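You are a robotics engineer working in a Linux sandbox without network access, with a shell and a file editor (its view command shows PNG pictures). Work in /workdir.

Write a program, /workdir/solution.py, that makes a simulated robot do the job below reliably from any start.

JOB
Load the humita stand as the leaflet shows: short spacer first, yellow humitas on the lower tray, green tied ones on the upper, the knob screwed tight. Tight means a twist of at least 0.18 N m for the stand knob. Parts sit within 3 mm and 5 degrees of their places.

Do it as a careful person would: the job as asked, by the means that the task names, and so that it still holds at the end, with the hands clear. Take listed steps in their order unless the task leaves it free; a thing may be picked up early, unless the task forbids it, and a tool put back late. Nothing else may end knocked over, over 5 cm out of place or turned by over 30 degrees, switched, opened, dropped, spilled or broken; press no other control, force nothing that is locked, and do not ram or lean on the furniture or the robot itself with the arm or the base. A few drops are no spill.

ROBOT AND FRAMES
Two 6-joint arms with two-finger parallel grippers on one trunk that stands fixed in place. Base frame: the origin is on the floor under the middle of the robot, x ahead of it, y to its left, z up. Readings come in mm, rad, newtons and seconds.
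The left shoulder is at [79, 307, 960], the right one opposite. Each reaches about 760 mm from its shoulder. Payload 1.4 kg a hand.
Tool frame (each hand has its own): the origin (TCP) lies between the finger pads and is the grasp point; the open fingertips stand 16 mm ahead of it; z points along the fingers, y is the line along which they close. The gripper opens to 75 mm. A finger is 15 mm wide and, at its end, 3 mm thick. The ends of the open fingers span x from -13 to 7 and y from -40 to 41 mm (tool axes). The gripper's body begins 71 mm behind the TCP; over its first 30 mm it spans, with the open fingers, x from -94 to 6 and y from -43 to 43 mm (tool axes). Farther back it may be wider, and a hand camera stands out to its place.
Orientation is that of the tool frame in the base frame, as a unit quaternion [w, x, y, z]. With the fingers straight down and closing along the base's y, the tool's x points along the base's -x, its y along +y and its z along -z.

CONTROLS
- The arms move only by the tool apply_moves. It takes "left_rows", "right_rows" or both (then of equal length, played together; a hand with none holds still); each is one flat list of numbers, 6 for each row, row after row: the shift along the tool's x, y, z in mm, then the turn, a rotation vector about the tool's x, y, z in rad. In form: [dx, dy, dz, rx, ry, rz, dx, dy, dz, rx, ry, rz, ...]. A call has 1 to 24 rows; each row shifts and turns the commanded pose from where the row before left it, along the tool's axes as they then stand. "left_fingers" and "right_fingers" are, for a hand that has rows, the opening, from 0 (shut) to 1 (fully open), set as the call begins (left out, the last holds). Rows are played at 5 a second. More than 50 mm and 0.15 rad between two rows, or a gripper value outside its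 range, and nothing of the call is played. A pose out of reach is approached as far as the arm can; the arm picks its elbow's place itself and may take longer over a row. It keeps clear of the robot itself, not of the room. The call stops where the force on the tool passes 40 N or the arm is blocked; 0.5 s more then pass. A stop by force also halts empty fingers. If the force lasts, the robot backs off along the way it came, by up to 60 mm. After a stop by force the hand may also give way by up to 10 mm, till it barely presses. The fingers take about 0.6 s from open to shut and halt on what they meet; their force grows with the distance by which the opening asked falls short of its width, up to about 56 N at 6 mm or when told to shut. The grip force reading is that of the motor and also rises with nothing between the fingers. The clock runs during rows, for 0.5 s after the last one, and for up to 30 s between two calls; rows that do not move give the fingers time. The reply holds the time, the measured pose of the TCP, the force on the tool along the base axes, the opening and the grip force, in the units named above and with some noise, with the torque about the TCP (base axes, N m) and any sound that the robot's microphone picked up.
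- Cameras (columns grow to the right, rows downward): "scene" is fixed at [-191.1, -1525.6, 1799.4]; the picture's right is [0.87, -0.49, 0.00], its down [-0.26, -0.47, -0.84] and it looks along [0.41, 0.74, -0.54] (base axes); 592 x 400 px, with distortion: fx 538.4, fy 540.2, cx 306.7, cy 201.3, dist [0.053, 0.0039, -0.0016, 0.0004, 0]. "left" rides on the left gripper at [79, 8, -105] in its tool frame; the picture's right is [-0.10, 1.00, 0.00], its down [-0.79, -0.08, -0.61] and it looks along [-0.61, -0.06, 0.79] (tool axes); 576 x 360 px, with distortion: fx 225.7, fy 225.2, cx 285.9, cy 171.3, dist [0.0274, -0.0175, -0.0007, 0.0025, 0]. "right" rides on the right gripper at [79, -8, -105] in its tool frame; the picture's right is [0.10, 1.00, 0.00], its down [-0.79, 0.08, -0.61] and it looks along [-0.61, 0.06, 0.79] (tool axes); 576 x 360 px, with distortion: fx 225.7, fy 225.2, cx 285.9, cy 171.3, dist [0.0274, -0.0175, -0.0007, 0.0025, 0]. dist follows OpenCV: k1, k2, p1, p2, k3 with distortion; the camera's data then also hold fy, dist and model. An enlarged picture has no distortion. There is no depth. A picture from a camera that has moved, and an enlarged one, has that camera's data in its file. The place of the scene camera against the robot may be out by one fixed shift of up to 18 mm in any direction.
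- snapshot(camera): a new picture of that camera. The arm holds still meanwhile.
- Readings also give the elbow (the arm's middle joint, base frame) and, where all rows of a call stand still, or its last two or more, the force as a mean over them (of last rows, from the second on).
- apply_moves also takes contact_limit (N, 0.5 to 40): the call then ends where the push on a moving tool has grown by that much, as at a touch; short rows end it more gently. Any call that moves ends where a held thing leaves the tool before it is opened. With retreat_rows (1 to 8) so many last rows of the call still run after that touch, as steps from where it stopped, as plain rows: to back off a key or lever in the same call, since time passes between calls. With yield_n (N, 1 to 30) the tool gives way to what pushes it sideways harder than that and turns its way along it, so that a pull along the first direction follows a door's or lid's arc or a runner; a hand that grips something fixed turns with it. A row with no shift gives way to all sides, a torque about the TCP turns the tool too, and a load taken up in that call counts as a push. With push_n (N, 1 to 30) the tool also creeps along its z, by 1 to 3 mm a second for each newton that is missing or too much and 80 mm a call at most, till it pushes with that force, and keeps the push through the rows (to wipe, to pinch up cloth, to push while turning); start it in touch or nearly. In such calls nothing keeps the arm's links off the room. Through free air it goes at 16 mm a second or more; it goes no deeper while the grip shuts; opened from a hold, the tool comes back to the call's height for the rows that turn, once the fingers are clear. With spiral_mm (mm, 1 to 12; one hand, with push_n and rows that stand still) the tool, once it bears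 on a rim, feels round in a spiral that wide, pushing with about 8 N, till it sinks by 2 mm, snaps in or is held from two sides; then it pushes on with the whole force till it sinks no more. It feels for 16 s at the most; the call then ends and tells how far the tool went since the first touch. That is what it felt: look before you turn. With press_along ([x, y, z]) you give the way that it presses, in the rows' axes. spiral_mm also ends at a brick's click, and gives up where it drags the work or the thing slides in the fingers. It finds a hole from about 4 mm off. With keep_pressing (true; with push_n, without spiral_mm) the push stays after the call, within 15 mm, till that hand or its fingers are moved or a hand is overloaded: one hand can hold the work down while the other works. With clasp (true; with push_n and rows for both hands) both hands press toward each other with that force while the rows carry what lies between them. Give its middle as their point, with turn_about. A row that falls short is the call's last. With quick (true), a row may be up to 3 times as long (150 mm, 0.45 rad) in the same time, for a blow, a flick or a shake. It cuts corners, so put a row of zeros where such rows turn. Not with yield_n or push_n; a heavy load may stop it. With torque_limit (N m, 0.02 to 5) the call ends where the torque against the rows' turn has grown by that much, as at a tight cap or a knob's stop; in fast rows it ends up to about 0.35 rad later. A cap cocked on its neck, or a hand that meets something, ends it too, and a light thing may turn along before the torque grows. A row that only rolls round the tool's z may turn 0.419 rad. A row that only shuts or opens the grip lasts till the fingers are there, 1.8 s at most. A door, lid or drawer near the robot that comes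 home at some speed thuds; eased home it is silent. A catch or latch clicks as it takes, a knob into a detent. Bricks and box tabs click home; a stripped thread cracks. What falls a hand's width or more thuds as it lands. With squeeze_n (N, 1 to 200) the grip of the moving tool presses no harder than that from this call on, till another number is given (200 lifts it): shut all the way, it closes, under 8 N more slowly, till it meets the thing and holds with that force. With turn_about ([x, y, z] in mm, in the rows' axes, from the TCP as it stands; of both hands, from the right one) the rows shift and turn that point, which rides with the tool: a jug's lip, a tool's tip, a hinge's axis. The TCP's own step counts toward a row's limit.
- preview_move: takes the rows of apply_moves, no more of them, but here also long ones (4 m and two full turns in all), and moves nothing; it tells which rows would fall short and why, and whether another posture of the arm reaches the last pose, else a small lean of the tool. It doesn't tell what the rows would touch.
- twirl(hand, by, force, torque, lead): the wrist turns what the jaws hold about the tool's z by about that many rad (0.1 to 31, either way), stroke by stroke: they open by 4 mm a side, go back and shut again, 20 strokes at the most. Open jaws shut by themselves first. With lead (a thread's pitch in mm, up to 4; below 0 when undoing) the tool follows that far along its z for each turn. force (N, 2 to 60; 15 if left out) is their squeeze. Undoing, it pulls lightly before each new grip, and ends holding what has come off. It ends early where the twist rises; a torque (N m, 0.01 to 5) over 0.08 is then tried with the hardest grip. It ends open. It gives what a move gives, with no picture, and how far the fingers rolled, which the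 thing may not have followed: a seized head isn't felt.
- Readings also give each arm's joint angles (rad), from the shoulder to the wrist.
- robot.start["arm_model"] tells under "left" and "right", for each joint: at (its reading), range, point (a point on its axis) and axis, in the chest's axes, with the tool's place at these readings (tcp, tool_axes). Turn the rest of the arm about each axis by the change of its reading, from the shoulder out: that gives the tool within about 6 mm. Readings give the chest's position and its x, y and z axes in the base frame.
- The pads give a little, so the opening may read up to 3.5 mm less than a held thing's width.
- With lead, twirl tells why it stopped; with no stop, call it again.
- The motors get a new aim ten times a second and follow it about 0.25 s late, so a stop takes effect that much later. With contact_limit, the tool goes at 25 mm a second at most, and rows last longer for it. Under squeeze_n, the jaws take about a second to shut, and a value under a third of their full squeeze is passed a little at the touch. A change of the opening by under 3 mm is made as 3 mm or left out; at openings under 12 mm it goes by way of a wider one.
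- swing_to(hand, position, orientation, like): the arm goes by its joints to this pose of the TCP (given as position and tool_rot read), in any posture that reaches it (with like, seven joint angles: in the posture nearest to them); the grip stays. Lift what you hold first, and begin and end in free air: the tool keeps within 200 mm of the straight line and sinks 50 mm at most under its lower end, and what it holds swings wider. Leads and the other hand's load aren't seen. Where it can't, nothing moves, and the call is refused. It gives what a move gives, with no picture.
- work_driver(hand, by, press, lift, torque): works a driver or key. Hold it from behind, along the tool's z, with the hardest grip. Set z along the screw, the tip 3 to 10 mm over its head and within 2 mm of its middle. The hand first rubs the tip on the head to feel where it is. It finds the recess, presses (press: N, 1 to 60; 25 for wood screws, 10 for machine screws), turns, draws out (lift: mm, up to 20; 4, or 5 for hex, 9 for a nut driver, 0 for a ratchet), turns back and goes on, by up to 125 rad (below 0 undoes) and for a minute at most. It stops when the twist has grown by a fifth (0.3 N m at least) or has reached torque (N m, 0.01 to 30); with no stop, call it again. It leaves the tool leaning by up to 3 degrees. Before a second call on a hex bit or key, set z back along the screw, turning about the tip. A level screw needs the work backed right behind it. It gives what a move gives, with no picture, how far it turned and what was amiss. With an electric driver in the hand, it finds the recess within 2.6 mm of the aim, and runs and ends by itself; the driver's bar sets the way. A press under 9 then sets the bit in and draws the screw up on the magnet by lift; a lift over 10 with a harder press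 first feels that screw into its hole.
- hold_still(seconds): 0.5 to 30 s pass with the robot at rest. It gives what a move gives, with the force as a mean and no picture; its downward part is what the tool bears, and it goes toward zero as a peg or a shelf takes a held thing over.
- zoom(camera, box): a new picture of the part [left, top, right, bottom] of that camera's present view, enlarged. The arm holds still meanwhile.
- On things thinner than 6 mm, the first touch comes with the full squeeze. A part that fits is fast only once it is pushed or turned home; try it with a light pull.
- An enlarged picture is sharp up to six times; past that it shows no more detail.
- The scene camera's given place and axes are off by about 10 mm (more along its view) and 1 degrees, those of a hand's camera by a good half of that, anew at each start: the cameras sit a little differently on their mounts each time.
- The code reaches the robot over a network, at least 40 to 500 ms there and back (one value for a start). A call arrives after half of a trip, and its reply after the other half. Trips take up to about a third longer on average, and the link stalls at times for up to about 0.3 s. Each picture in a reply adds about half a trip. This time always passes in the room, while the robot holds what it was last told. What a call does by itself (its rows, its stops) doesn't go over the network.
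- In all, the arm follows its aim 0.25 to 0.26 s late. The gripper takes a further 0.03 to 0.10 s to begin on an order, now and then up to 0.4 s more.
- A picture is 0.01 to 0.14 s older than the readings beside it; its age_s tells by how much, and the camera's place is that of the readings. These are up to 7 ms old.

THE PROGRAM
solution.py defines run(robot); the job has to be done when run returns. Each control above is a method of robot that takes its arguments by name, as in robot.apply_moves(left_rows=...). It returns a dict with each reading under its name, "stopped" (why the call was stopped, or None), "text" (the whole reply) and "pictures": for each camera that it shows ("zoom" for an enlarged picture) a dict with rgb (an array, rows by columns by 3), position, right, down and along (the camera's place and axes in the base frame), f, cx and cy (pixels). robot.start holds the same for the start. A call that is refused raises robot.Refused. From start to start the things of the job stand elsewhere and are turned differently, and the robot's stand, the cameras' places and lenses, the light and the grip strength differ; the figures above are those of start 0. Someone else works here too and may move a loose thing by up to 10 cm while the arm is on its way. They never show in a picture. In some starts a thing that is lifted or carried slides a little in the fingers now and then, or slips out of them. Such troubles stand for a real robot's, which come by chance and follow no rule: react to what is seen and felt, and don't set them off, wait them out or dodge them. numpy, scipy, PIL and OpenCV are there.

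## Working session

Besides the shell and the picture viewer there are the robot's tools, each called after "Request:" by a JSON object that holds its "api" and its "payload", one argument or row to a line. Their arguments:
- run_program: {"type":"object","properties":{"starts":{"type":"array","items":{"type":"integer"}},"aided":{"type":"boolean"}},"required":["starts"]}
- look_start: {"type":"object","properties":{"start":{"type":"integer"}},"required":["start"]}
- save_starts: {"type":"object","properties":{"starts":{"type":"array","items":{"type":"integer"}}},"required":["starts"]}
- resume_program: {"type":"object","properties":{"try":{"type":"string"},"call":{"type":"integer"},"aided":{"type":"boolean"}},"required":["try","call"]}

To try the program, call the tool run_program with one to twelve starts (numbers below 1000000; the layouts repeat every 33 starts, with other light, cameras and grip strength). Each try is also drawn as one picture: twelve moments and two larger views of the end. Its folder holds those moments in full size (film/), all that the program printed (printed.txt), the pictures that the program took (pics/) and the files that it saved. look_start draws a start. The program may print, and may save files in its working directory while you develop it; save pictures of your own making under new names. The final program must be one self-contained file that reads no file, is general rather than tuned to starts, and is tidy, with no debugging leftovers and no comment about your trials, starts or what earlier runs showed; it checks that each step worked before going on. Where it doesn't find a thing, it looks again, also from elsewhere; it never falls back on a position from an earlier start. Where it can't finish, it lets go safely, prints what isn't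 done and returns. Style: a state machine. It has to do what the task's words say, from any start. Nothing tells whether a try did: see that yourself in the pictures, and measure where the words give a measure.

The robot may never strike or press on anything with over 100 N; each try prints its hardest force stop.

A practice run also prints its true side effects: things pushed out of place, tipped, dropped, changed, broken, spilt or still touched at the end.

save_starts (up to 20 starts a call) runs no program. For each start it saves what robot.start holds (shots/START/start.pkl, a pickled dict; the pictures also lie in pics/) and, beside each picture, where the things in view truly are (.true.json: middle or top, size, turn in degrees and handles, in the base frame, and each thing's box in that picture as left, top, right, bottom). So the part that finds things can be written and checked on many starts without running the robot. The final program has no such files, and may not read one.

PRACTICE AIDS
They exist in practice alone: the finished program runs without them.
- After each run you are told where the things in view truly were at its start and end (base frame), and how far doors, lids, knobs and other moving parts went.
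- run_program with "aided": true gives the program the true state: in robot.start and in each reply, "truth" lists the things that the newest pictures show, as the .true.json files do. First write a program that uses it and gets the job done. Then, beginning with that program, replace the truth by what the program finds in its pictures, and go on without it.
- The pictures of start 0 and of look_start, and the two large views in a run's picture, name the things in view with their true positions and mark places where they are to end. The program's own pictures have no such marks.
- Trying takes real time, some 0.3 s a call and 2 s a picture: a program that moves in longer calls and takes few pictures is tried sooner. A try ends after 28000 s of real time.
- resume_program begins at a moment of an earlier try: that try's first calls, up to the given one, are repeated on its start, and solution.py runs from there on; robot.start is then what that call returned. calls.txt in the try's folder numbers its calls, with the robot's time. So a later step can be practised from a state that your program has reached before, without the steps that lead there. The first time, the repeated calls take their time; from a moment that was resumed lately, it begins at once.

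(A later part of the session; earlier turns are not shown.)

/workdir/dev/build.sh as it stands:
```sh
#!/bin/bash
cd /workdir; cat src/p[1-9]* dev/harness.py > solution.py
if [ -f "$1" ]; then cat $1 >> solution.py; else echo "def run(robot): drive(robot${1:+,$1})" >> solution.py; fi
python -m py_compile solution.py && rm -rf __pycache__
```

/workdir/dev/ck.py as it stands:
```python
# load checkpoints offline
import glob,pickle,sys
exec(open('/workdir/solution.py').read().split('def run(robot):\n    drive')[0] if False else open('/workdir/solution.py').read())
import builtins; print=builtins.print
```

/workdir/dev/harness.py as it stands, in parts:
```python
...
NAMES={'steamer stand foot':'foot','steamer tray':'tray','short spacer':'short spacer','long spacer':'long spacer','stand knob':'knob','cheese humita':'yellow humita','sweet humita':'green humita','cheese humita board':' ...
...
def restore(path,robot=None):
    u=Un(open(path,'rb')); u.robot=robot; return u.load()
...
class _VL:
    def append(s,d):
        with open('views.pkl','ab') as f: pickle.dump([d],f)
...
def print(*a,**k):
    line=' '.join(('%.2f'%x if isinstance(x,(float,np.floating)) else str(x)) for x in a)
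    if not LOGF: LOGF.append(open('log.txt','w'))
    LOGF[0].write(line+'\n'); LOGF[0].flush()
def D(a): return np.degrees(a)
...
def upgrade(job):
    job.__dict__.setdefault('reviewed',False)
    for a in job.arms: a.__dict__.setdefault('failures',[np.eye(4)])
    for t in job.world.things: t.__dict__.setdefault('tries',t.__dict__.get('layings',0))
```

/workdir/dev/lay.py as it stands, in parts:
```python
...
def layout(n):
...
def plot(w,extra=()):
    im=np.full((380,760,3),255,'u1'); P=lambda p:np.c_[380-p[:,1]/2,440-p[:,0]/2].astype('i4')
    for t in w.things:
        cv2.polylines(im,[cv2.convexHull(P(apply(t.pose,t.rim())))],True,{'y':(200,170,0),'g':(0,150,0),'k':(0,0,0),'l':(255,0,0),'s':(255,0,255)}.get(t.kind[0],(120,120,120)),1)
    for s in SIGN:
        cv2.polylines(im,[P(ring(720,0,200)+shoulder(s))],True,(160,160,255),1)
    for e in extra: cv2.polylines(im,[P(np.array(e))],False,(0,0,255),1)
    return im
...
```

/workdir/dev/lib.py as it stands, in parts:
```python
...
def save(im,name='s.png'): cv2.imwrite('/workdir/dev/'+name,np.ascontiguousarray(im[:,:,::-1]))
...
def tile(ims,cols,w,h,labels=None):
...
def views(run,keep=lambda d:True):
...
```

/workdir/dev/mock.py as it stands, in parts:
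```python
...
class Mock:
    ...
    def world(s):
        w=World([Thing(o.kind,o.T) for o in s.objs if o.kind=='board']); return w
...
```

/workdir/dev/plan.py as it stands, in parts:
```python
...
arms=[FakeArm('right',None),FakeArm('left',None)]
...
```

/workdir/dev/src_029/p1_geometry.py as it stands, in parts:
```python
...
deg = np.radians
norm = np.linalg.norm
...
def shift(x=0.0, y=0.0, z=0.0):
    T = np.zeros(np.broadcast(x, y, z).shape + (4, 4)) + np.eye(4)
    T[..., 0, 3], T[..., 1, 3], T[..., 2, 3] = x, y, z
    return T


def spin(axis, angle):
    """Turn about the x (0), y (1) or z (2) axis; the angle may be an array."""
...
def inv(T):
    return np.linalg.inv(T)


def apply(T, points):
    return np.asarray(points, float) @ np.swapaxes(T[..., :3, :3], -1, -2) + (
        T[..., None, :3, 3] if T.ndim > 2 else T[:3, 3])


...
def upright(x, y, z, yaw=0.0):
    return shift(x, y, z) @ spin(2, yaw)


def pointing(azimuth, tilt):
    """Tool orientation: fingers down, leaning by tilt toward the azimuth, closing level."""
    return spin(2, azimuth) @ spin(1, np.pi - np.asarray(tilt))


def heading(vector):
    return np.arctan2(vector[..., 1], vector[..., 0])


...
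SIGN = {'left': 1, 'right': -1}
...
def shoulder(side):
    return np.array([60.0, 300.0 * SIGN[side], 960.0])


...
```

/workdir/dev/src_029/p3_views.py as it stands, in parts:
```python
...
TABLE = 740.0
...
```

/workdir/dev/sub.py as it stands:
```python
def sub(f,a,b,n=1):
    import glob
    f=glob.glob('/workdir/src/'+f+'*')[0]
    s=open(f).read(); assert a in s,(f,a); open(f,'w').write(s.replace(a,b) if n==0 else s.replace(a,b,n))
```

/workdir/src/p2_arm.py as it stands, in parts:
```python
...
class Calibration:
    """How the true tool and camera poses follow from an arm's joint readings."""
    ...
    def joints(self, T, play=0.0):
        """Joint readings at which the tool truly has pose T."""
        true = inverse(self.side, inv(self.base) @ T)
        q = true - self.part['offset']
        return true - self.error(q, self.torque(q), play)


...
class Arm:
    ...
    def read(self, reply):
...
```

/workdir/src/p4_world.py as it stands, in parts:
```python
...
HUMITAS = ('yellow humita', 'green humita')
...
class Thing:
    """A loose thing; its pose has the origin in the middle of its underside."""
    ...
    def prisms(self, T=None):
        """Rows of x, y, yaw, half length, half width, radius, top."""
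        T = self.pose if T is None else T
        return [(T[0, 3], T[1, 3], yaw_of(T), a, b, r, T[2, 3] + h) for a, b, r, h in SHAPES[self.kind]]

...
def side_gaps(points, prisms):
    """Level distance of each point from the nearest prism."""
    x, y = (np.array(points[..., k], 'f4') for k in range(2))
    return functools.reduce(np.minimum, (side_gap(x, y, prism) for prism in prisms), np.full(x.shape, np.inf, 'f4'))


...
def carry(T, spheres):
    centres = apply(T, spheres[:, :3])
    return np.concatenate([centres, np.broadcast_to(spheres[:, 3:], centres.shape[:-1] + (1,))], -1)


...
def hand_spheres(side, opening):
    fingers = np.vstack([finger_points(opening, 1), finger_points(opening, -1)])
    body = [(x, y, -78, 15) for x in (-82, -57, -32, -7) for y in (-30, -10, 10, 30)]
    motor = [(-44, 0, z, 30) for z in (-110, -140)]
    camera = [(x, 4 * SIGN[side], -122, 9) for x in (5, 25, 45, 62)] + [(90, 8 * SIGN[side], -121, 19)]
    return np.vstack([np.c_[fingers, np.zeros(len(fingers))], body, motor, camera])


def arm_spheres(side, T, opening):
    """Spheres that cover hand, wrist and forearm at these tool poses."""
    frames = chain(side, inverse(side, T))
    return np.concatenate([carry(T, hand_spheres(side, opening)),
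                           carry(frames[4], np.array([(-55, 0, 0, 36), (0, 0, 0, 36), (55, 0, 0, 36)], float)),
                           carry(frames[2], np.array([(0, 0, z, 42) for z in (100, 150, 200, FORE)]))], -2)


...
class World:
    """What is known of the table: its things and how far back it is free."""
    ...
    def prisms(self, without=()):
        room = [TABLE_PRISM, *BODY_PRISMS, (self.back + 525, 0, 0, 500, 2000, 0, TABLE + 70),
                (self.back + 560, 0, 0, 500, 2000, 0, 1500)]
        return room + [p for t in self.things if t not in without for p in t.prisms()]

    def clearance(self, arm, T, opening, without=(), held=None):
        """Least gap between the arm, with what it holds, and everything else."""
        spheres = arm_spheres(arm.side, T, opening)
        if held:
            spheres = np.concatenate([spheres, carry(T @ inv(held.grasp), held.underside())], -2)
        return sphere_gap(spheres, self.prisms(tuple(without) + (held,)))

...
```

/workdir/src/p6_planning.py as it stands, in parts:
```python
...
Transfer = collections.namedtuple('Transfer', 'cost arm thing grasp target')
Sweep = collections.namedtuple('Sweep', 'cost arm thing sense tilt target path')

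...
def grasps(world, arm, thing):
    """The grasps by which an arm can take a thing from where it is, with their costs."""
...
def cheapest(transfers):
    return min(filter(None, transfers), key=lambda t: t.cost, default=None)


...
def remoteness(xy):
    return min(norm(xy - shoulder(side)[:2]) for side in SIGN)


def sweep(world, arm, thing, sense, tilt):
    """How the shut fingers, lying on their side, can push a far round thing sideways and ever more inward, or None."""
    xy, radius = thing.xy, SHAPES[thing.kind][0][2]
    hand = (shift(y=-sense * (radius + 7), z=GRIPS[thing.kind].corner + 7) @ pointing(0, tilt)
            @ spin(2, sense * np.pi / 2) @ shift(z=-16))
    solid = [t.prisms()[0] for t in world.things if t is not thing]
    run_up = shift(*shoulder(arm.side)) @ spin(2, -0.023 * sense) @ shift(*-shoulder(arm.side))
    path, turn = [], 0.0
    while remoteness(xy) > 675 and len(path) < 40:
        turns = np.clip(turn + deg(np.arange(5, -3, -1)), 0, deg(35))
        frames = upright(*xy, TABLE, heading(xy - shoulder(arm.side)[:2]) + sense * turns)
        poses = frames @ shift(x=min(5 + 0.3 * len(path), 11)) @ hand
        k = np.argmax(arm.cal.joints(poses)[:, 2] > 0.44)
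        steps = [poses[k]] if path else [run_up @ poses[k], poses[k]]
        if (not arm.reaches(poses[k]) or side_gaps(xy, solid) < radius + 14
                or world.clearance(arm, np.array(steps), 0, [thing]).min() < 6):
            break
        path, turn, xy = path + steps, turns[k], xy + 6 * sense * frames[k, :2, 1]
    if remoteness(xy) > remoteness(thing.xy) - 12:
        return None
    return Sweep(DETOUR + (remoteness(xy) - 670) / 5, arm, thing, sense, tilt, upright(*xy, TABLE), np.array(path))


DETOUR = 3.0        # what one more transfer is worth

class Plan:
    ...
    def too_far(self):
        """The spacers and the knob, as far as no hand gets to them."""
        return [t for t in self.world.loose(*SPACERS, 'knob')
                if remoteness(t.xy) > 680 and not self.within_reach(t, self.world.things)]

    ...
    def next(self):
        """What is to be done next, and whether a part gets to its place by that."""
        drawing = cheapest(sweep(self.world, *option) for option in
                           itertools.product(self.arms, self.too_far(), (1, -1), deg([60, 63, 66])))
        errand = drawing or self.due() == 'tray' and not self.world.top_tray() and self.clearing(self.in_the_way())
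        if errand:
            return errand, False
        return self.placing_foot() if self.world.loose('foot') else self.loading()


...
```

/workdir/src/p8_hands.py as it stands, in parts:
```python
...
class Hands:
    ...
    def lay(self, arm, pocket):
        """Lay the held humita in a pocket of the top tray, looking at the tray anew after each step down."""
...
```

```bash
cd /workdir && sed -n 140,346p src/p7*
```

```text
        calibrator = self.calibrator
        views = self.calibrate_roughly(SECOND_OVERVIEW if self.cell.active else OVERVIEW)
        if not calibrator.markers:
            return False
        self.take_stock(views, 0.6)
        for arm in self.cell.arms[::-1]:
            for T, tray in self.sighting_poses(arm, 10):
                self.cell.travel(arm, T, wait=3, opening=8, margin=30)
                self.sight_tray(arm, tray)
        return min(map(calibrator.count, self.cell.arms)) >= 5 and np.median(np.abs(calibrator.solve())) < 2

    def overviews(self, places):
        """Pictures of the whole table, from both hands."""
        arms = sorted(self.cell.arms, key=lambda arm: arm is not self.cell.active)
        return [view for arm in arms for place in places for view in self.overview(arm, *place)]

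    def refresh(self, views, screens=()):
        """Bring pictures up to the newest calibration, with some clouds blanked out of them."""
        for view in views:
            view.screens, view.layers = list(screens), {}
            view.update()

    def follow_stand(self, views):
        """Find the stand roughly, in case someone has moved it."""
        self.refresh(views)
        world, (foot,) = self.world, self.world.of('foot')
        widest = world.top_tray() or foot
        top = TopView(views, widest.xy - 280, widest.xy + 280, floor=widest.pose[2, 3])
        for x, y, _, likeness in top.candidates(widest.kind, norm(top.points - widest.xy, axis=-1) < 130, 1):
            if likeness > 0.4 and norm((x, y) - widest.xy) > 10:
                world.move_stand(shift(*(x, y) - widest.xy) @ foot.pose)

    def take_stock(self, views, lenience):
        """Find, in pictures of the whole table, all things that lie on it; one that the stand hides keeps its place."""
        world, begun = self.world, self.world.begun
        earlier = [t for t in world.of(*SMALL, 'tray') if begun and t.on_table]
        world.things = [t for t in world.things if begun and (t.kind in ('board', 'foot') or not t.on_table)]
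        stand = [apply(t.pose, ring(8, ROD_TOP)) if t.kind == 'foot' else t.hull(4) for t in world.on_stand()]
        self.refresh(views, [np.vstack(stand)] if world.top_tray() else [])
        top = TopView(views, *TABLE_REGION)
        if not begun:
            world.corners = top.table_outline()
        for kind in COUNTS:
            world.things += find_things(world, top, kind, lenience)
        for thing in earlier:
            taken = [t.prisms()[0] for t in world.of(*SMALL, 'tray') if t.on_table]
            if thing.kind in self.missing() and not top.is_free(thing.xy) and side_gaps(thing.xy, taken) > 10:
                world.things.append(thing)
        if not begun:
            world.back = max([t.xy[0] + SHAPES[t.kind][0][2] for t in world.things] + [520])

    def missing(self):
        return [kind for kind, count in COUNTS.items() if len(self.world.of(kind)) < count]

    def face(self, arm, point, distance, steep, turn=0.0, without=(), spread=15.0, opening=None):
        """Bring the camera to where it sees a point well."""
        T, cost = self.world.viewpoint(arm, point, distance, deg(steep), deg(turn), without, spread)
        if cost > 100:
            raise Trouble('no place from which to look')
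        self.cell.travel(arm, T, wait=3, opening=opening)

    def remeasure(self, arm, thing, reach=7.0):
        """A thing's pose by a picture from where the hand is, or None if it doesn't show where it should."""
        view = photograph(arm, thing.hull(16))
        if thing.kind == 'tray':
            T, _ = find_tray(view, thing.pose, span=24, least=30)
            return T if T is None else upright(*T[:2, 3], thing.pose[2, 3], yaw_of(T))
        T, borne_out = measure(self.world, [view], thing.kind, thing.pose, reach)
        return T if borne_out > 0.5 else None

    def locate(self, arm, thing, opening=None):
        """Measure a loose thing from near by."""
        for turn in (0, 35):
            self.face(arm, apply(thing.pose, (0, 0, 12)), 250 if thing.kind in ('tray', 'foot') else 200, 58, turn,
                      [thing], 48 if thing.kind in HUMITAS else 20, opening)
            if not thing.on_table:
                self.sight_top_tray(arm)
            T = self.remeasure(arm, thing)
            if T is not None:
                thing.pose = T
                return
        if thing.kind != 'foot' and not thing.fitted:
            self.world.things.remove(thing)
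        raise Unseen('the %s is not where it was' % thing.kind)

    def locate_rod(self, arm, whole_turn=False):
        """Measure the rod's top from two sides, and with it the stand."""
        world = self.world
        foot, = world.of('foot')
        covered = max([108] + [t.pose[2, 3] + t.height - TABLE for t in world.on_stand() if t.kind == 'tray'])
        yaws = deg([0] if covered > 125 else np.arange(-45, 45, 1.5) if whole_turn else np.arange(-9, 9.1))
        for turns, reach in (((-35, 35), 4), ((55, -10), 8)):
            views = []
            for turn in turns:
                self.face(arm, apply(foot.pose, (0, 0, 134)), 160, 35, turn, world.on_stand(), 8)
                views.append(photograph(arm, apply(foot.pose, np.vstack([ring(14, 104), ring(14, 152)]))))
            T, clarity = match_edges(views, foot.pose, lambda eye: rod_edges(eye, covered), yaws, reach)
            if clarity > 0.27:
                world.move_stand(upright(*T[:2, 3], TABLE, yaw_of(T)))
                return
        raise Unseen('the rod is not where it was')

    def sight_top_tray(self, arm):
        """Measure the stand's top tray from where the hand is. Returns the picture if the tray showed in it."""
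        tray = self.world.top_tray()
        view = photograph(arm, tray.hull(5))
        for span in (12, 30):
            T, _ = find_tray(view, tray.pose, span, least=25)
            if T is not None:
                self.world.move_top_tray(T)
                return view
        return None

    def views_of_top_tray(self, arm, point, distance, steep, spread=15.0):
        """Pictures that show the top tray, taken one by one on the way round a point of the stand."""
        for turn in (0, -35, 35):
            self.face(arm, point, distance, steep, turn, self.world.of(*HUMITAS, 'knob', 'tray'), spread)
            view = self.sight_top_tray(arm)
            if view:
                yield view

    def locate_stand(self, arm):
        """Measure the stand, whichever way it is turned."""
        (foot,), tray = self.world.of('foot'), self.world.top_tray()
        if not tray:
            self.locate(arm, foot)
            self.locate_rod(arm, whole_turn=True)
        elif not any(self.views_of_top_tray(arm, apply(tray.pose, (0, 0, 10)), 260, 62)):
            raise Unseen('the stand is not where it was')
        elif abs(wrap(yaw_of(tray.pose) - yaw_of(foot.pose), np.pi / 2)) > deg(8):
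            foot.pose = upright(*foot.xy, TABLE, yaw_of(tray.pose))

    def search_top_tray(self, lenience):
        """Find all loose things that lie on the stand's top tray."""
        world, tray = self.world, self.world.top_tray()
        middle = apply(tray.pose, TRAY_FLOOR * UP)
        views = list(self.views_of_top_tray(self.cell.nearest_arm(middle), middle, 260, 65))
        top = TopView(views, tray.xy - 150, tray.xy + 150, floor=tray.pose[2, 3] + TRAY_FLOOR)
        on_table = world.loose(*SMALL)
        world.things = [t for t in world.things if t not in on_table]
        for kind in HUMITAS + ('knob',) if views else ():
            world.things += find_things(world, top, kind, lenience + 0.15)
        world.things += on_table

    def is_seated(self, arm, thing):
        """Whether a spacer, a tray or the knob shows on the rod at the pose that it is thought to have."""
        if thing.kind in SPACERS:
            return self.spacer_shows(arm, thing)
        if thing.kind == 'knob':
            return self.knob_gap(arm) < THREAD_LENGTH + 4
        height = thing.pose[2, 3]
        seen = any(self.views_of_top_tray(arm, apply(thing.pose, (0, 0, 10)), 240, 55))
        return seen and abs(thing.pose[2, 3] - height) < 6

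    def misplacement(self, arm, humita):
        """How far a humita on the top tray is from the nearest pocket's middle, as a share of what is allowed."""
        tray, offsets = self.world.top_tray(), []
        for _ in self.views_of_top_tray(arm, apply(humita.pose, (0, 0, 12)), 220, 62, 52):
            T = self.remeasure(arm, humita, 5.0)
            if T is not None:
                humita.pose = T
                offset = min(inv(tray.pose @ POCKETS) @ T, key=lambda X: norm(X[:2, 3]))
                offsets.append(np.r_[offset[:2, 3] / 3.0, wrap(yaw_of(offset), np.pi) / deg(5)])
                along, across, turn = np.mean(offsets, 0)
                share = max(np.hypot(along, across), abs(turn))
                if len(offsets) > 1 or not 0.55 < share < 1.1:
                    break
        if not offsets:
            raise Unseen('the %s does not show on the tray' % humita.kind)
        return share

    def spacer_shows(self, arm, spacer):
        """Whether a spacer shows at its seat on the rod."""
        for turn in (0, -35, 35):
            self.face(arm, apply(spacer.pose, (0, 0, spacer.height)), 180, 40, turn, self.world.on_stand(), 10)
            view = photograph(arm, spacer.hull(16))
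            if match_edges([view], spacer.pose, lambda eye: spacer_edges(eye, spacer.height))[1] > 0.09:
                return True
        return False

    def knob_gap(self, arm):
        """How far the knob stands above the top tray's hub; endless if it does not show there."""
        knob, tray = self.world.of('knob')[0], self.world.top_tray()
        for _ in self.views_of_top_tray(arm, apply(knob.pose, (0, 0, 5)), 210, 38):
            hub = upright(*apply(tray.pose, (0, 0, tray.height / 2))[:2], tray.pose[2, 3] + tray.height)
            T, borne_out, _ = fit_outline([photograph(arm, knob.hull(14))], OUTLINES['knob'], hub @ shift(z=4),
                                          [0.5, 0.5, 6, 0.02, 0.02, 1e-4], 7.0)
            if borne_out > 0.45:
                knob.pose = upright(*hub[:2, 3], T[2, 3])
                return T[2, 3] - hub[2, 3]
        return np.inf

    def inspect(self, arm):
        """Measure how the held thing sits in the hand."""
        thing = arm.held
        guess = arm.tool @ inv(thing.grasp)
        view = photograph(arm, thing.hull(10, guess))
        guess = view.tool @ inv(thing.grasp)
        if thing.kind == 'tray':
            T, _ = find_tray(view, guess, least=25)
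        elif thing.kind in HUMITAS:
            T, borne_out, _ = fit_outline([view], OUTLINES[thing.kind], guess, [3, 1, 2, 0.02, 0.05, 0.02], 5.0)
            T = T if borne_out > 0.45 else None
        else:
            T = None
        if T is not None:
            thing.grasp = inv(T) @ view.tool
```

```bash
cd /workdir && cat > dev/a61.py <<'E'
exec(open('/workdir/dev/ck.py').read())
cal=Calibration('left')
for sense in (1,):
  for roll in (90,100,108):
    for tilt in (66,72,78,82,86):
        hand = shift(y=-sense*12,z=9) @ pointing(0, deg(tilt)) @ spin(2, sense * deg(roll)) @ shift(-7,-sense*39,-16)
        out=[]
        for turn in (0,5,10,20,30):
            r=np.arange(640,800,1.)
            poses=upright(60+r,300,TABLE,sense*deg(turn))@shift(x=4)@hand
            q=cal.joints(poses); k=(q[:,2]>0.39).nonzero()[0][-1]
            out.append('%d (%.2f)'%(r[k],q[k,5]))
        sp=carry(poses[k],hand_spheres('left',75))
        print(roll,tilt,out,(sp[:,2]-sp[:,3]-TABLE).min().round(1),apply(poses[k],(0,0,0))[2]-TABLE)
E
python dev/a61.py
```

```text
90 66 ['757 (1.53)', '749 (1.48)', '739 (1.43)', '714 (1.32)', '684 (1.19)'] -63.6 -20.120486558848597
90 72 ['754 (1.54)', '746 (1.50)', '736 (1.46)', '712 (1.38)', '683 (1.27)'] -66.6 -23.14693222551182
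90 78 ['747 (1.55)', '739 (1.52)', '729 (1.50)', '705 (1.44)', '676 (1.37)'] -72.6 -25.821169375534282
90 82 ['739 (1.56)', '731 (1.54)', '722 (1.52)', '698 (1.48)', '669 (1.43)'] -78.7 -27.39368506556025
90 86 ['730 (1.56)', '722 (1.55)', '712 (1.55)', '688 (1.53)', '659 (1.50)'] -84.8 -28.788894380227134
100 66 ['759 (1.71)', '751 (1.66)', '742 (1.61)', '719 (1.50)', '690 (1.37)'] -64.3 -20.6896615655412
100 72 ['755 (1.72)', '747 (1.68)', '738 (1.64)', '716 (1.56)', '687 (1.45)'] -68.4 -23.739478107600917
100 78 ['746 (1.72)', '739 (1.70)', '730 (1.67)', '707 (1.62)', '680 (1.54)'] -79.2 -26.430594076337456
100 82 ['738 (1.73)', '730 (1.71)', '721 (1.70)', '699 (1.66)', '672 (1.61)'] -85.9 -28.010661298037917
100 86 ['727 (1.74)', '720 (1.73)', '711 (1.72)', '688 (1.70)', '661 (1.68)'] -92.1 -29.4104162981929
108 66 ['760 (1.85)', '753 (1.80)', '745 (1.75)', '723 (1.65)', '695 (1.52)'] -64.4 -20.35282226809693
108 72 ['755 (1.86)', '749 (1.82)', '740 (1.78)', '719 (1.70)', '692 (1.60)'] -76.2 -23.388807863335956
108 78 ['745 (1.87)', '739 (1.84)', '731 (1.82)', '710 (1.76)', '683 (1.69)'] -87.2 -26.069934901830493
108 82 ['736 (1.87)', '730 (1.86)', '722 (1.84)', '701 (1.80)', '674 (1.75)'] -93.9 -27.64553310680685
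108 86 ['725 (1.88)', '719 (1.87)', '710 (1.86)', '689 (1.84)', '663 (1.82)'] -100.2 -29.042597958082865
```

```bash
cd /workdir && sed -i 's/shift(-7,-sense\*39,-16)/shift(-7,sense*39,-16)/; s/(66,72,78,82,86)/(60,66,72,78,82,86)/' dev/a61.py && python dev/a61.py
```

```text
90 60 ['727 (1.52)', '719 (1.46)', '711 (1.41)', '689 (1.29)', '663 (1.15)'] 7.7 50.774990747593165
90 66 ['740 (1.53)', '733 (1.48)', '724 (1.44)', '702 (1.33)', '675 (1.21)'] 7.6 51.13605913727429
90 72 ['750 (1.54)', '742 (1.50)', '733 (1.47)', '711 (1.39)', '684 (1.29)'] 7.6 51.03547604551011
90 78 ['755 (1.55)', '748 (1.52)', '738 (1.50)', '716 (1.45)', '689 (1.38)'] 3.6 50.47434348170259
90 82 ['757 (1.56)', '749 (1.54)', '740 (1.52)', '717 (1.49)', '689 (1.44)'] -1.4 49.84722429628232
90 86 ['756 (1.56)', '748 (1.56)', '739 (1.55)', '715 (1.53)', '688 (1.50)'] -7.0 49.021101540039126
100 60 ['730 (1.69)', '722 (1.63)', '712 (1.58)', '689 (1.45)', '662 (1.31)'] 6.0 49.20918661388225
100 66 ['742 (1.70)', '734 (1.65)', '724 (1.61)', '701 (1.50)', '673 (1.38)'] 5.8 49.484337088869324
100 72 ['750 (1.71)', '742 (1.67)', '732 (1.64)', '708 (1.56)', '680 (1.46)'] 4.6 49.31593269481846
100 78 ['754 (1.72)', '746 (1.70)', '736 (1.67)', '712 (1.62)', '684 (1.55)'] -4.1 48.70581850551196
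100 82 ['755 (1.73)', '746 (1.71)', '736 (1.70)', '712 (1.66)', '683 (1.61)'] -9.8 48.056785091217876
100 86 ['753 (1.74)', '744 (1.73)', '734 (1.72)', '710 (1.70)', '681 (1.68)'] -15.4 47.217470945933655
108 60 ['733 (1.82)', '724 (1.77)', '714 (1.71)', '690 (1.59)', '662 (1.45)'] 3.6 47.248609066998256
108 66 ['744 (1.83)', '735 (1.79)', '725 (1.74)', '700 (1.64)', '671 (1.51)'] 3.4 47.41617984488414
108 72 ['751 (1.85)', '742 (1.81)', '732 (1.77)', '707 (1.69)', '678 (1.59)'] -5.6 47.16285491728695
108 78 ['754 (1.86)', '745 (1.84)', '734 (1.81)', '709 (1.75)', '680 (1.68)'] -14.6 46.49140976512524
108 82 ['753 (1.87)', '744 (1.85)', '733 (1.83)', '708 (1.80)', '679 (1.75)'] -20.5 45.814937066336825
108 86 ['750 (1.88)', '741 (1.87)', '731 (1.86)', '705 (1.84)', '676 (1.82)'] -26.2 44.95910569478576
```

```bash
cd /workdir && sed -i 's/(90,100,108)/(45,55,65,75,85)/; s/(60,66,72,78,82,86)/(66,72,78,82,86)/' dev/a61.py && python dev/a61.py
```

```text
45 66 ['736 (0.77)', '733 (0.73)', '729 (0.68)', '716 (0.59)', '699 (0.47)'] 8.0 45.222598938190345
45 72 ['749 (0.77)', '746 (0.74)', '742 (0.71)', '729 (0.63)', '711 (0.54)'] 8.0 44.87920346034116
45 78 ['758 (0.78)', '755 (0.76)', '751 (0.73)', '737 (0.68)', '719 (0.62)'] -6.4 44.14270792117452
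45 82 ['762 (0.78)', '759 (0.76)', '755 (0.75)', '741 (0.71)', '722 (0.67)'] -16.1 43.437131878945934
45 86 ['765 (0.78)', '761 (0.78)', '757 (0.77)', '742 (0.75)', '722 (0.73)'] -25.8 42.56378159181145
55 66 ['736 (0.94)', '732 (0.89)', '727 (0.85)', '712 (0.75)', '692 (0.64)'] 7.9 48.3606758634636
55 72 ['749 (0.94)', '745 (0.91)', '739 (0.87)', '724 (0.80)', '704 (0.71)'] 7.8 48.146132854438406
55 78 ['758 (0.95)', '754 (0.93)', '748 (0.90)', '732 (0.85)', '711 (0.78)'] 7.1 47.50269662200503
55 82 ['762 (0.95)', '757 (0.94)', '752 (0.92)', '735 (0.88)', '714 (0.84)'] 0.0 46.83875502791523
55 86 ['764 (0.96)', '759 (0.95)', '753 (0.94)', '737 (0.92)', '715 (0.90)'] -9.5 45.9904668228678
65 66 ['737 (1.11)', '732 (1.06)', '725 (1.02)', '708 (0.92)', '686 (0.80)'] 7.8 50.50053436338749
65 72 ['749 (1.11)', '744 (1.08)', '737 (1.04)', '720 (0.97)', '697 (0.87)'] 7.7 50.373856010715485
65 78 ['757 (1.12)', '752 (1.10)', '745 (1.07)', '727 (1.02)', '704 (0.95)'] 5.4 49.79387703355417
65 82 ['761 (1.12)', '755 (1.11)', '748 (1.09)', '730 (1.06)', '707 (1.01)'] 0.6 49.15832602065814
65 86 ['762 (1.13)', '757 (1.12)', '749 (1.11)', '731 (1.09)', '707 (1.07)'] -5.0 48.32712768009037
75 66 ['738 (1.27)', '732 (1.23)', '724 (1.18)', '705 (1.08)', '681 (0.97)'] 7.7 51.5771559202625
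75 72 ['749 (1.28)', '743 (1.25)', '735 (1.21)', '716 (1.13)', '691 (1.04)'] 7.6 51.49468468835141
75 78 ['757 (1.29)', '750 (1.27)', '742 (1.24)', '722 (1.19)', '698 (1.12)'] 4.3 50.94663279841029
75 82 ['759 (1.30)', '753 (1.28)', '745 (1.26)', '724 (1.23)', '699 (1.18)'] -0.7 50.325365866319885
75 86 ['760 (1.30)', '754 (1.29)', '745 (1.29)', '725 (1.27)', '699 (1.24)'] -6.3 49.502765905740034
85 66 ['739 (1.44)', '732 (1.40)', '724 (1.35)', '703 (1.25)', '677 (1.13)'] 7.6 51.55782793287983
85 72 ['750 (1.45)', '742 (1.42)', '734 (1.38)', '712 (1.30)', '686 (1.21)'] 7.6 51.47456307514278
85 78 ['756 (1.46)', '749 (1.44)', '740 (1.41)', '718 (1.36)', '692 (1.29)'] 3.7 50.925938015980705
85 82 ['758 (1.47)', '750 (1.45)', '741 (1.44)', '719 (1.40)', '693 (1.35)'] -1.4 50.30441464974058
85 86 ['758 (1.48)', '750 (1.47)', '741 (1.46)', '718 (1.44)', '691 (1.42)'] -6.9 49.481660327232134
```

Request:
{"api": "save_starts", "payload": {
  "starts": [13,46,37]
}}

```text
shots/13: start.pkl, pics/000_scene.true.json, pics/000_right.true.json, pics/000_left.true.json
shots/46: start.pkl, pics/000_scene.true.json, pics/000_right.true.json, pics/000_left.true.json
shots/37: start.pkl, pics/000_scene.true.json, pics/000_right.true.json, pics/000_left.true.json
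```

```bash
cd /workdir && cat dev/lay.py | head -60; cat dev/mocks.sh; ls dev
```

```text
exec(open('/workdir/dev/lib.py').read())
NAMES={'steamer stand foot':'foot','steamer tray':'tray','short spacer':'short spacer','long spacer':'long spacer','stand knob':'knob','cheese humita':'yellow humita','sweet humita':'green humita','cheese humita board':'board','sweet humita board':'board'}
def layout(n):
    seen={}
    for f in glob.glob('/workdir/shots/%d/pics/*.true.json'%n):
        for t in json.load(open(f))['things']:
            if t['name'] in NAMES: seen[t['name'],tuple(t['centre'])]=t
    w=World([Thing(NAMES[t['name']],upright(*t['centre'][:2],TABLE,deg(t['yaw']))) for t in seen.values()])
    for t in w.things:
        if t.kind!='foot': t.pose[2,3]=w.support(t.kind,t.pose)[0]
    B=np.mean([t.xy for t in w.of('board')],0); w.corners=np.array([(B[0]-100,B[1]-720),(B[0]+700,B[1]-720),(B[0]+700,B[1]+720),(B[0]-100,B[1]+720)])
    w.back=max([t.xy[0] + SHAPES[t.kind][0][2] for t in w.things] + [520])
    return w
def plot(w,extra=()):
    im=np.full((380,760,3),255,'u1'); P=lambda p:np.c_[380-p[:,1]/2,440-p[:,0]/2].astype('i4')
    for t in w.things:
        cv2.polylines(im,[cv2.convexHull(P(apply(t.pose,t.rim())))],True,{'y':(200,170,0),'g':(0,150,0),'k':(0,0,0),'l':(255,0,0),'s':(255,0,255)}.get(t.kind[0],(120,120,120)),1)
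    for s in SIGN:
        cv2.polylines(im,[P(ring(720,0,200)+shoulder(s))],True,(160,160,255),1)
    for e in extra: cv2.polylines(im,[P(np.array(e))],False,(0,0,255),1)
    return im
if __name__=='__main__':
    for n in range(33):
        w=layout(n); print(n,' '.join('%s(%.0f,%.0f)r%.0f'%(t.kind[:2],*t.xy,min(norm(t.xy-shoulder(s)[:2]) for s in SIGN)) for t in w.things if min(norm(t.xy-shoulder(s)[:2]) for s in SIGN)>655),end=' | ')
    save(tile([plot(layout(n)) for n in (4,13)],2,640,320))
#!/bin/bash
# dev/mocks.sh "layouts" slip moves
cd /workdir; echo $1 | tr ' ' '\n' | OMP_NUM_THREADS=1 xargs -P2 -I{} python dev/mock.py {} $2 $3 2>&1 | tail -5
for l in $1; do echo "$l: $(grep -c '^==' /tmp/mock/$l/log.txt) tr $(grep -c '\*\* ' /tmp/mock/$l/log.txt) ev $(grep -E '#### (end|stack|cpu)' /tmp/mock/$l/log.txt | cut -c6- | sed -e "s/'//g" -e 's/short spacer, tray, long spacer, tray, knob/ALL/' | paste -sd' ')"; grep -E 'Trouble|EXC|Not done' /tmp/mock/$l/log.txt | cut -c1-70 | sort | uniq -c | sed 's/  */ /g;s/Trouble: //' | paste -sd';' | cut -c1-400; done
a10.py
a11.py
a12.py
a13.py
a14.py
a15.py
a16.py
a17.py
a18.py
a19.py
a2.py
a20.py
a21.py
a22.py
a23.py
a24.py
a25.py
a26.py
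a27.py
a28.py
a29.py
a3.py
a30.py
a31.py
a4.py
a40.py
a41.py
a5.py
a50.py
a6.py
a60.py
a61.py
a7.py
a8.py
a9.py
base.py
build.sh
cal.pkl
ck.py
cl.sh
e1.py
e2.py
e3.py
e4.py
e5.py
e6.py
e60.py
e6base.py
e7.py
e8.py
e9.py
final.py
forced.py
geo.py
harness.py
lay.py
lib.py
m0.png
m1.png
mem.py
mock.py
mocks.sh
mont.py
pl.sh
pl1.txt
pl2.txt
plan.py
pr.py
s.png
sheet.py
src_028
src_029
sub.py
top.py
tp.py
tr.py
tt.py
v.py
x.py
```

```bash
cd /workdir && cat > dev/a62.py <<'E'
__name__='x'
exec(open('/workdir/dev/lay.py').read())
for n in (13,46,4,37):
    w=layout(n); print(n,' '.join('%s(%.0f,%.0f)r%.0f'%(t.kind[:2],*t.xy,min(norm(t.xy-shoulder(s)[:2]) for s in SIGN)) for t in w.things if t.kind not in HUMITAS))
for n in range(33):
    w=layout(n); print(n,' '.join('%s r%.0f'%(t.kind[:2],min(norm(t.xy-shoulder(s)[:2]) for s in SIGN)) for t in w.things if min(norm(t.xy-shoulder(s)[:2]) for s in SIGN)>665),end=' | ')
save(tile([plot(layout(n)) for n in (4,13)],1,760,380))
E
python dev/a62.py
```

```text
13 fo(727,-225)r671 sh(693,-96)r665 tr(734,109)r701 lo(789,-114)r752 tr(720,-498)r689 kn(576,-177)r530 bo(513,-410)r466 bo(507,150)r471
46 fo(727,-225)r671 sh(693,-96)r665 tr(734,109)r701 lo(789,-114)r752 tr(720,-498)r689 kn(576,-177)r530 bo(507,150)r471 bo(513,-410)r466
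4 fo(641,-61)r628 sh(689,75)r668 tr(676,265)r617 lo(532,-87)r518 tr(673,-352)r615 kn(766,86)r738 bo(463,176)r422 bo(451,-294)r391
37 fo(641,-61)r628 sh(689,75)r668 tr(676,265)r617 lo(532,-87)r518 tr(673,-352)r615 kn(766,86)r738 bo(451,-294)r391 bo(463,176)r422
0 fo r689 tr r674 | 1  | 2  | 3  | 4 sh r668 kn r738 | 5 fo r685 | 6  | 7 fo r695 | 8 fo r678 | 9  | 10  | 11  | 12  | 13 fo r671 sh r665 tr r701 lo r752 tr r689 | 14  | 15 fo r707 | 16  | 17  | 18  | 19 fo r688 | 20  | 21  | 22  | 23  | 24 fo r683 tr r675 lo r696 | 25  | 26  | 27  | 28  | 29  | 30 fo r682 | 31 lo r687 | 32  | 
```

View /workdir/dev/s.png

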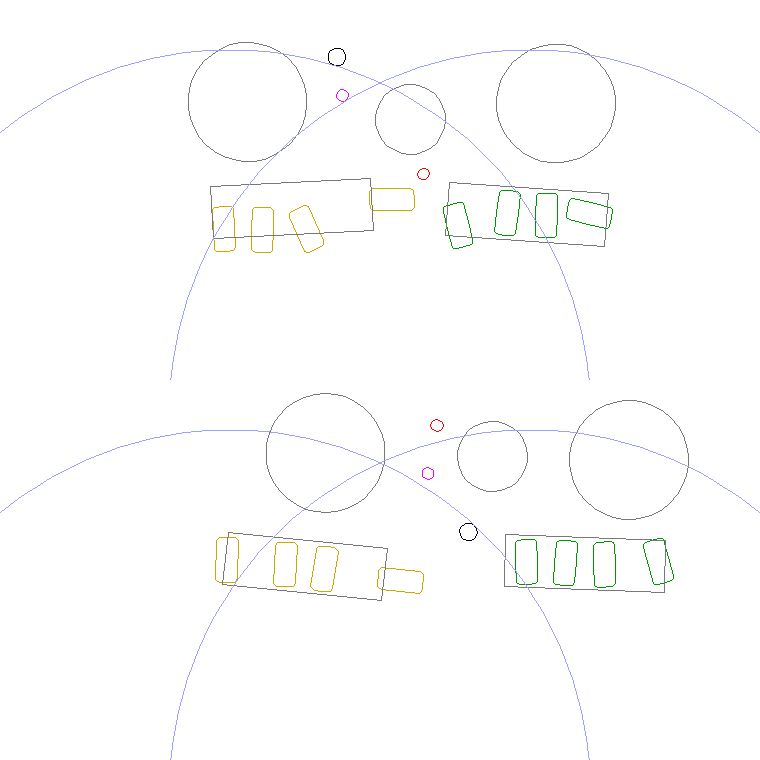

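```bash
cd /workdir && cat > dev/a63.py <<'E'
exec(open('/workdir/dev/ck.py').read())
import glob
def load(p):
    out=[]
    with open(p,'rb') as f:
        while True:
            try: out+=pickle.load(f)
            except EOFError: return out
for d in sorted(glob.glob('runs/029_start*')):
    V=load(d+'/views.pkl'); row=[]
    for a,b in zip(V,V[1:]):
        if a['who'][:2]==['remeasure','locate'] and a['who'][2]=='approach':
            for (k,P,_),(k2,Q,_) in zip(a['things'],b['things']):
                if k==k2 and not np.allclose(P,Q) and Q[2,3]<TABLE+10 and k not in HUMITAS:
                    cal=Calibration(a['side'],a['cal']); sh=shoulder(a['side'])
                    tr=[np.array(t['centre']) for t in b['truth'] if NAMES.get(t['name'])==k]
                    if not tr: continue
                    t=min(tr,key=lambda c:norm(c[:2]-Q[:2,3]))
                    r=norm(t[:2]-sh[:2]); f=lambda X:norm(apply(inv(cal.base),X[:3,3])[:2]-sh[:2])-r
                    if r>560: row.append('%s r%.0f %.1f>%.1f'%(k[:2],r,f(P),f(Q)))
    print(d[-7:],' | '.join(row))
E
python dev/a63.py
```

```text
start19 
start20 
start21 
start23 
start25 
start26 
start27 
start28 
start29 
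start30 
start31 
_start4 
```

```bash
cd /workdir && python - <<'E'
exec(open('dev/a63.py').read().split('for d in')[0])
V=load('runs/029_start30/views.pkl')
for v in V[60:75]: print(v['n'],v['who'])
E
```

```text
108 ['remeasure', '_', 'new', 'locate', 'approach']
111 ['remeasure', '_', 'new', 'approach', 'take']
121 ['inspect', '_', 'new', 'lift', 'fetch']
124 ['inspect', '_', 'new', 'carry', 'put']
130 ['remeasure', '_', 'new', 'locate', 'check']
133 ['remeasure', '_', 'new', 'locate', 'approach']
136 ['remeasure', '_', 'new', 'approach', 'take']
140 ['inspect', '_', 'new', 'lift', 'fetch']
144 ['inspect', '_', 'new', 'carry', 'put']
150 ['remeasure', '_', 'new', 'locate', 'check']
152 ['remeasure', '_', 'new', 'locate', 'approach']
155 ['remeasure', '_', 'new', 'approach', 'take']
159 ['inspect', '_', 'new', 'lift', 'fetch']
162 ['inspect', '_', 'new', 'carry', 'put']
168 ['remeasure', '_', 'new', 'locate', 'check']
```

```bash
cd /workdir && sed -i "s/a\['who'\]\[:2\]==\['remeasure','locate'\] and a\['who'\]\[2\]=='approach'/a['who'][3:]==['locate','approach']/" dev/a63.py && python dev/a63.py
```

```text
start19 fo r688 -1.4>-0.6 | fo r688 -0.6>0.0 | tr r642 -0.9>-0.5 | tr r642 -0.9>-1.2 | tr r615 0.4>1.0 | kn r682 2.0>0.9
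start20 sh r594 3.8>4.8 | fo r647 -5.9>-6.4 | fo r647 -6.4>-6.9 | tr r566 -6.3>-6.3 | fo r608 4.5>5.2 | lo r623 4.0>5.0 | tr r589 4.3>5.5 | fo r608 4.3>4.2
start21 fo r571 -10.8>-10.6 | kn r577 -10.3>-11.6
start23 fo r633 -8.3>-8.4 | fo r633 -8.4>-8.1 | tr r575 -11.2>-10.7 | lo r588 0.9>0.3 | fo r621 1.9>1.6 | kn r612 -5.3>-5.5
start25 fo r655 2.7>3.6 | fo r655 3.6>1.8 | tr r581 -12.0>-11.3 | kn r566 2.0>3.7
start26 kn r639 14.6>14.0 | fo r658 12.3>12.8 | fo r658 12.8>11.9 | tr r634 12.0>12.6 | tr r640 10.8>11.5 | fo r665 7.7>8.0
start27 kn r609 -10.2>-9.9
start28 fo r635 -13.1>-13.9 | fo r635 -13.9>-13.1 | tr r577 -18.4>-17.3 | tr r586 -12.1>-12.1 | fo r632 -12.8>-13.9
start29 fo r657 -15.7>-16.7 | fo r657 -16.7>-16.7 | sh r578 -11.8>-12.8 | lo r585 1.4>1.7 | tr r594 -18.8>-17.8 | fo r575 0.6>0.6
start30 sh r569 -12.2>-13.4 | fo r682 -13.4>-12.2 | fo r682 -12.2>-12.4 | sh r582 -11.0>-11.1 | tr r620 -11.8>-11.3 | tr r611 -6.3>-5.6 | fo r630 -4.5>-4.7
start31 lo r687 -11.1>-12.1 | fo r587 3.3>2.8 | fo r587 2.8>3.1 | sh r649 -12.8>-11.9 | fo r610 2.1>2.7 | kn r635 -8.6>-7.6
_start4 fo r628 2.3>2.5 | fo r628 2.5>3.0 | sh r668 1.4>1.5 | tr r617 1.1>1.2 | fo r595 2.5>2.4 | tr r615 2.9>3.4 | fo r595 2.2>2.2
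```

```bash
cd /workdir && cat > dev/edit61.py <<'E'
exec(open('/workdir/dev/sub.py').read())
sub('p4',"np.array([(-55, 0, 0, 36), (0, 0, 0, 36), (55, 0, 0, 36)], float)","np.array([(-55, 0, 0, 36), (0, 0, 0, 36)], float)")
s=open('/workdir/src/p6_planning.py').read()
a=s.index('def sweep('); b=s.index('DETOUR = 3.0')
s=s[:a]+'''def sweep(world, arm, thing, sense, tilt, roll):
    """How the lower finger of the open, rolled hand can push a far round thing sideways and inward, or None."""
    xy, path, turn, centre = thing.xy, [], 0.0, shoulder(arm.side)
    hand = (shift(y=-12 * sense, z=10) @ pointing(0, tilt) @ spin(2, sense * roll)
            @ shift(-7, 38.5 * sense, -16))
    solid = [t.prisms()[0] for t in world.things if t is not thing]
    run_up = shift(*centre) @ spin(2, -0.02 * sense) @ shift(*-centre)
    while remoteness(xy) > 670 and len(path) < 25 and side_gaps(xy, solid) > 32:
        turns = np.clip(turn + deg(np.arange(5 if path else 25, -3, -0.5)), 0, deg(35))
        frames = upright(*xy, TABLE, heading(xy - centre[:2]) + sense * turns)
        poses = frames @ shift(x=np.minimum(1.5 + 23 * turns, 9)) @ hand
        good = (arm.cal.joints(poses)[:, 2] > 0.42) & (world.clearance(arm, poses, 75, [thing]) > 6)
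        if not path:
            good &= world.clearance(arm, run_up @ poses, 75, [thing]) > 6
        if not good.any():
            break
        k = good.argmax()
        path += [poses[k]] if path else [run_up @ poses[k], poses[k]]
        turn, xy = turns[k], xy + 6 * sense * frames[k, :2, 1]
    if remoteness(xy) > remoteness(thing.xy) - 6:
        return None
    return Sweep(DETOUR + (remoteness(xy) - 664) / 20, arm, thing, (sense, tilt, roll), upright(*xy, TABLE),
                 np.array(path))


def best_sweep(world, arms, things):
    return cheapest(sweep(world, arm, thing, *way) for arm, thing in itertools.product(arms, things)
                    for way in itertools.product((1, -1), deg([64, 70, 76]), deg([55, 75]))
                    if norm(thing.xy - shoulder(arm.side)[:2]) < 790)


'''+s[b:]
s=s.replace("'cost arm thing sense tilt target path'","'cost arm thing way target path'")
s=s.replace('''        drawing = cheapest(sweep(self.world, *option) for option in
                           itertools.product(self.arms, self.too_far(), (1, -1), deg([60, 63, 66])))
''','''        drawing = best_sweep(self.world, self.arms, self.too_far())
''')
open('/workdir/src/p6_planning.py','w').write(s)
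E
cat dev/sub.py; python dev/edit61.py; dev/build.sh; cat > dev/a64.py <<'E'
exec(open('/workdir/dev/ck.py').read())
import time
job=restore('runs/029_start4/ck_0102.pkl')['job']; upgrade(job)
arm=job.arms[1]; arm.cal=Calibration('left')
for kind in ('knob','long spacer','short spacer','tray','foot'):
    w=World([],900); row=[]
    for r in range(680,750,5):
        t=Thing(kind,upright(60+r,300,TABLE)); c=grasps(w,arm,t)[1]; row.append('%d:%.1f'%(r,c.min(initial=99)))
    print(kind,' '.join(row))
for r in (715,730,740,748,752,755,758):
    t=Thing('long spacer',upright(60+r,300,TABLE)); w=World([t],900); row=[]
    t0=time.time()
    for i in range(4):
        s=best_sweep(w,[arm],[t])
        if not s: break
        t.pose=s.target; row.append('%s %d → %.0f'%(np.round(D(s.way[1:])),len(s.path),remoteness(t.xy)))
    print(r,row,round(time.time()-t0,1))
E
python dev/a64.py
```

```text
def sub(f,a,b,n=1):
    import glob
    f=glob.glob('/workdir/src/'+f+'*')[0]
    s=open(f).read(); assert a in s,(f,a); open(f,'w').write(s.replace(a,b) if n==0 else s.replace(a,b,n))
knob 680:0.4 685:0.6 690:0.8 695:1.3 700:1.4 705:1.6 710:3.6 715:99.0 720:99.0 725:99.0 730:99.0 735:99.0 740:99.0 745:99.0
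long spacer 680:0.4 685:0.6 690:0.8 695:1.6 700:1.8 705:2.0 710:4.0 715:99.0 720:99.0 725:99.0 730:99.0 735:99.0 740:99.0 745:99.0
short spacer 680:0.4 685:0.6 690:0.8 695:3.7 700:99.0 705:99.0 710:99.0 715:99.0 720:99.0 725:99.0 730:99.0 735:99.0 740:99.0 745:99.0
tray 680:0.2 685:0.4 690:0.6 695:2.4 700:2.5 705:2.7 710:4.8 715:99.0 720:99.0 725:99.0 730:99.0 735:99.0 740:99.0 745:99.0
foot 680:0.1 685:0.1 690:0.2 695:0.2 700:0.2 705:0.3 710:0.3 715:0.3 720:0.4 725:0.4 730:0.4 735:0.5 740:0.7 745:0.9
715 ['[70. 75.] 20 → 667'] 0.2
730 ['[76. 55.] 23 → 668'] 0.2
740 ['[76. 55.] 25 → 685', '[64. 75.] 7 → 668'] 0.2
748 ['[76. 55.] 25 → 711', '[64. 55.] 19 → 667'] 0.3
752 ['[76. 55.] 25 → 727', '[76. 55.] 21 → 669'] 0.3
755 ['[76. 55.] 25 → 741', '[76. 55.] 25 → 689', '[64. 75.] 9 → 667'] 0.3
758 [] 0.0
```

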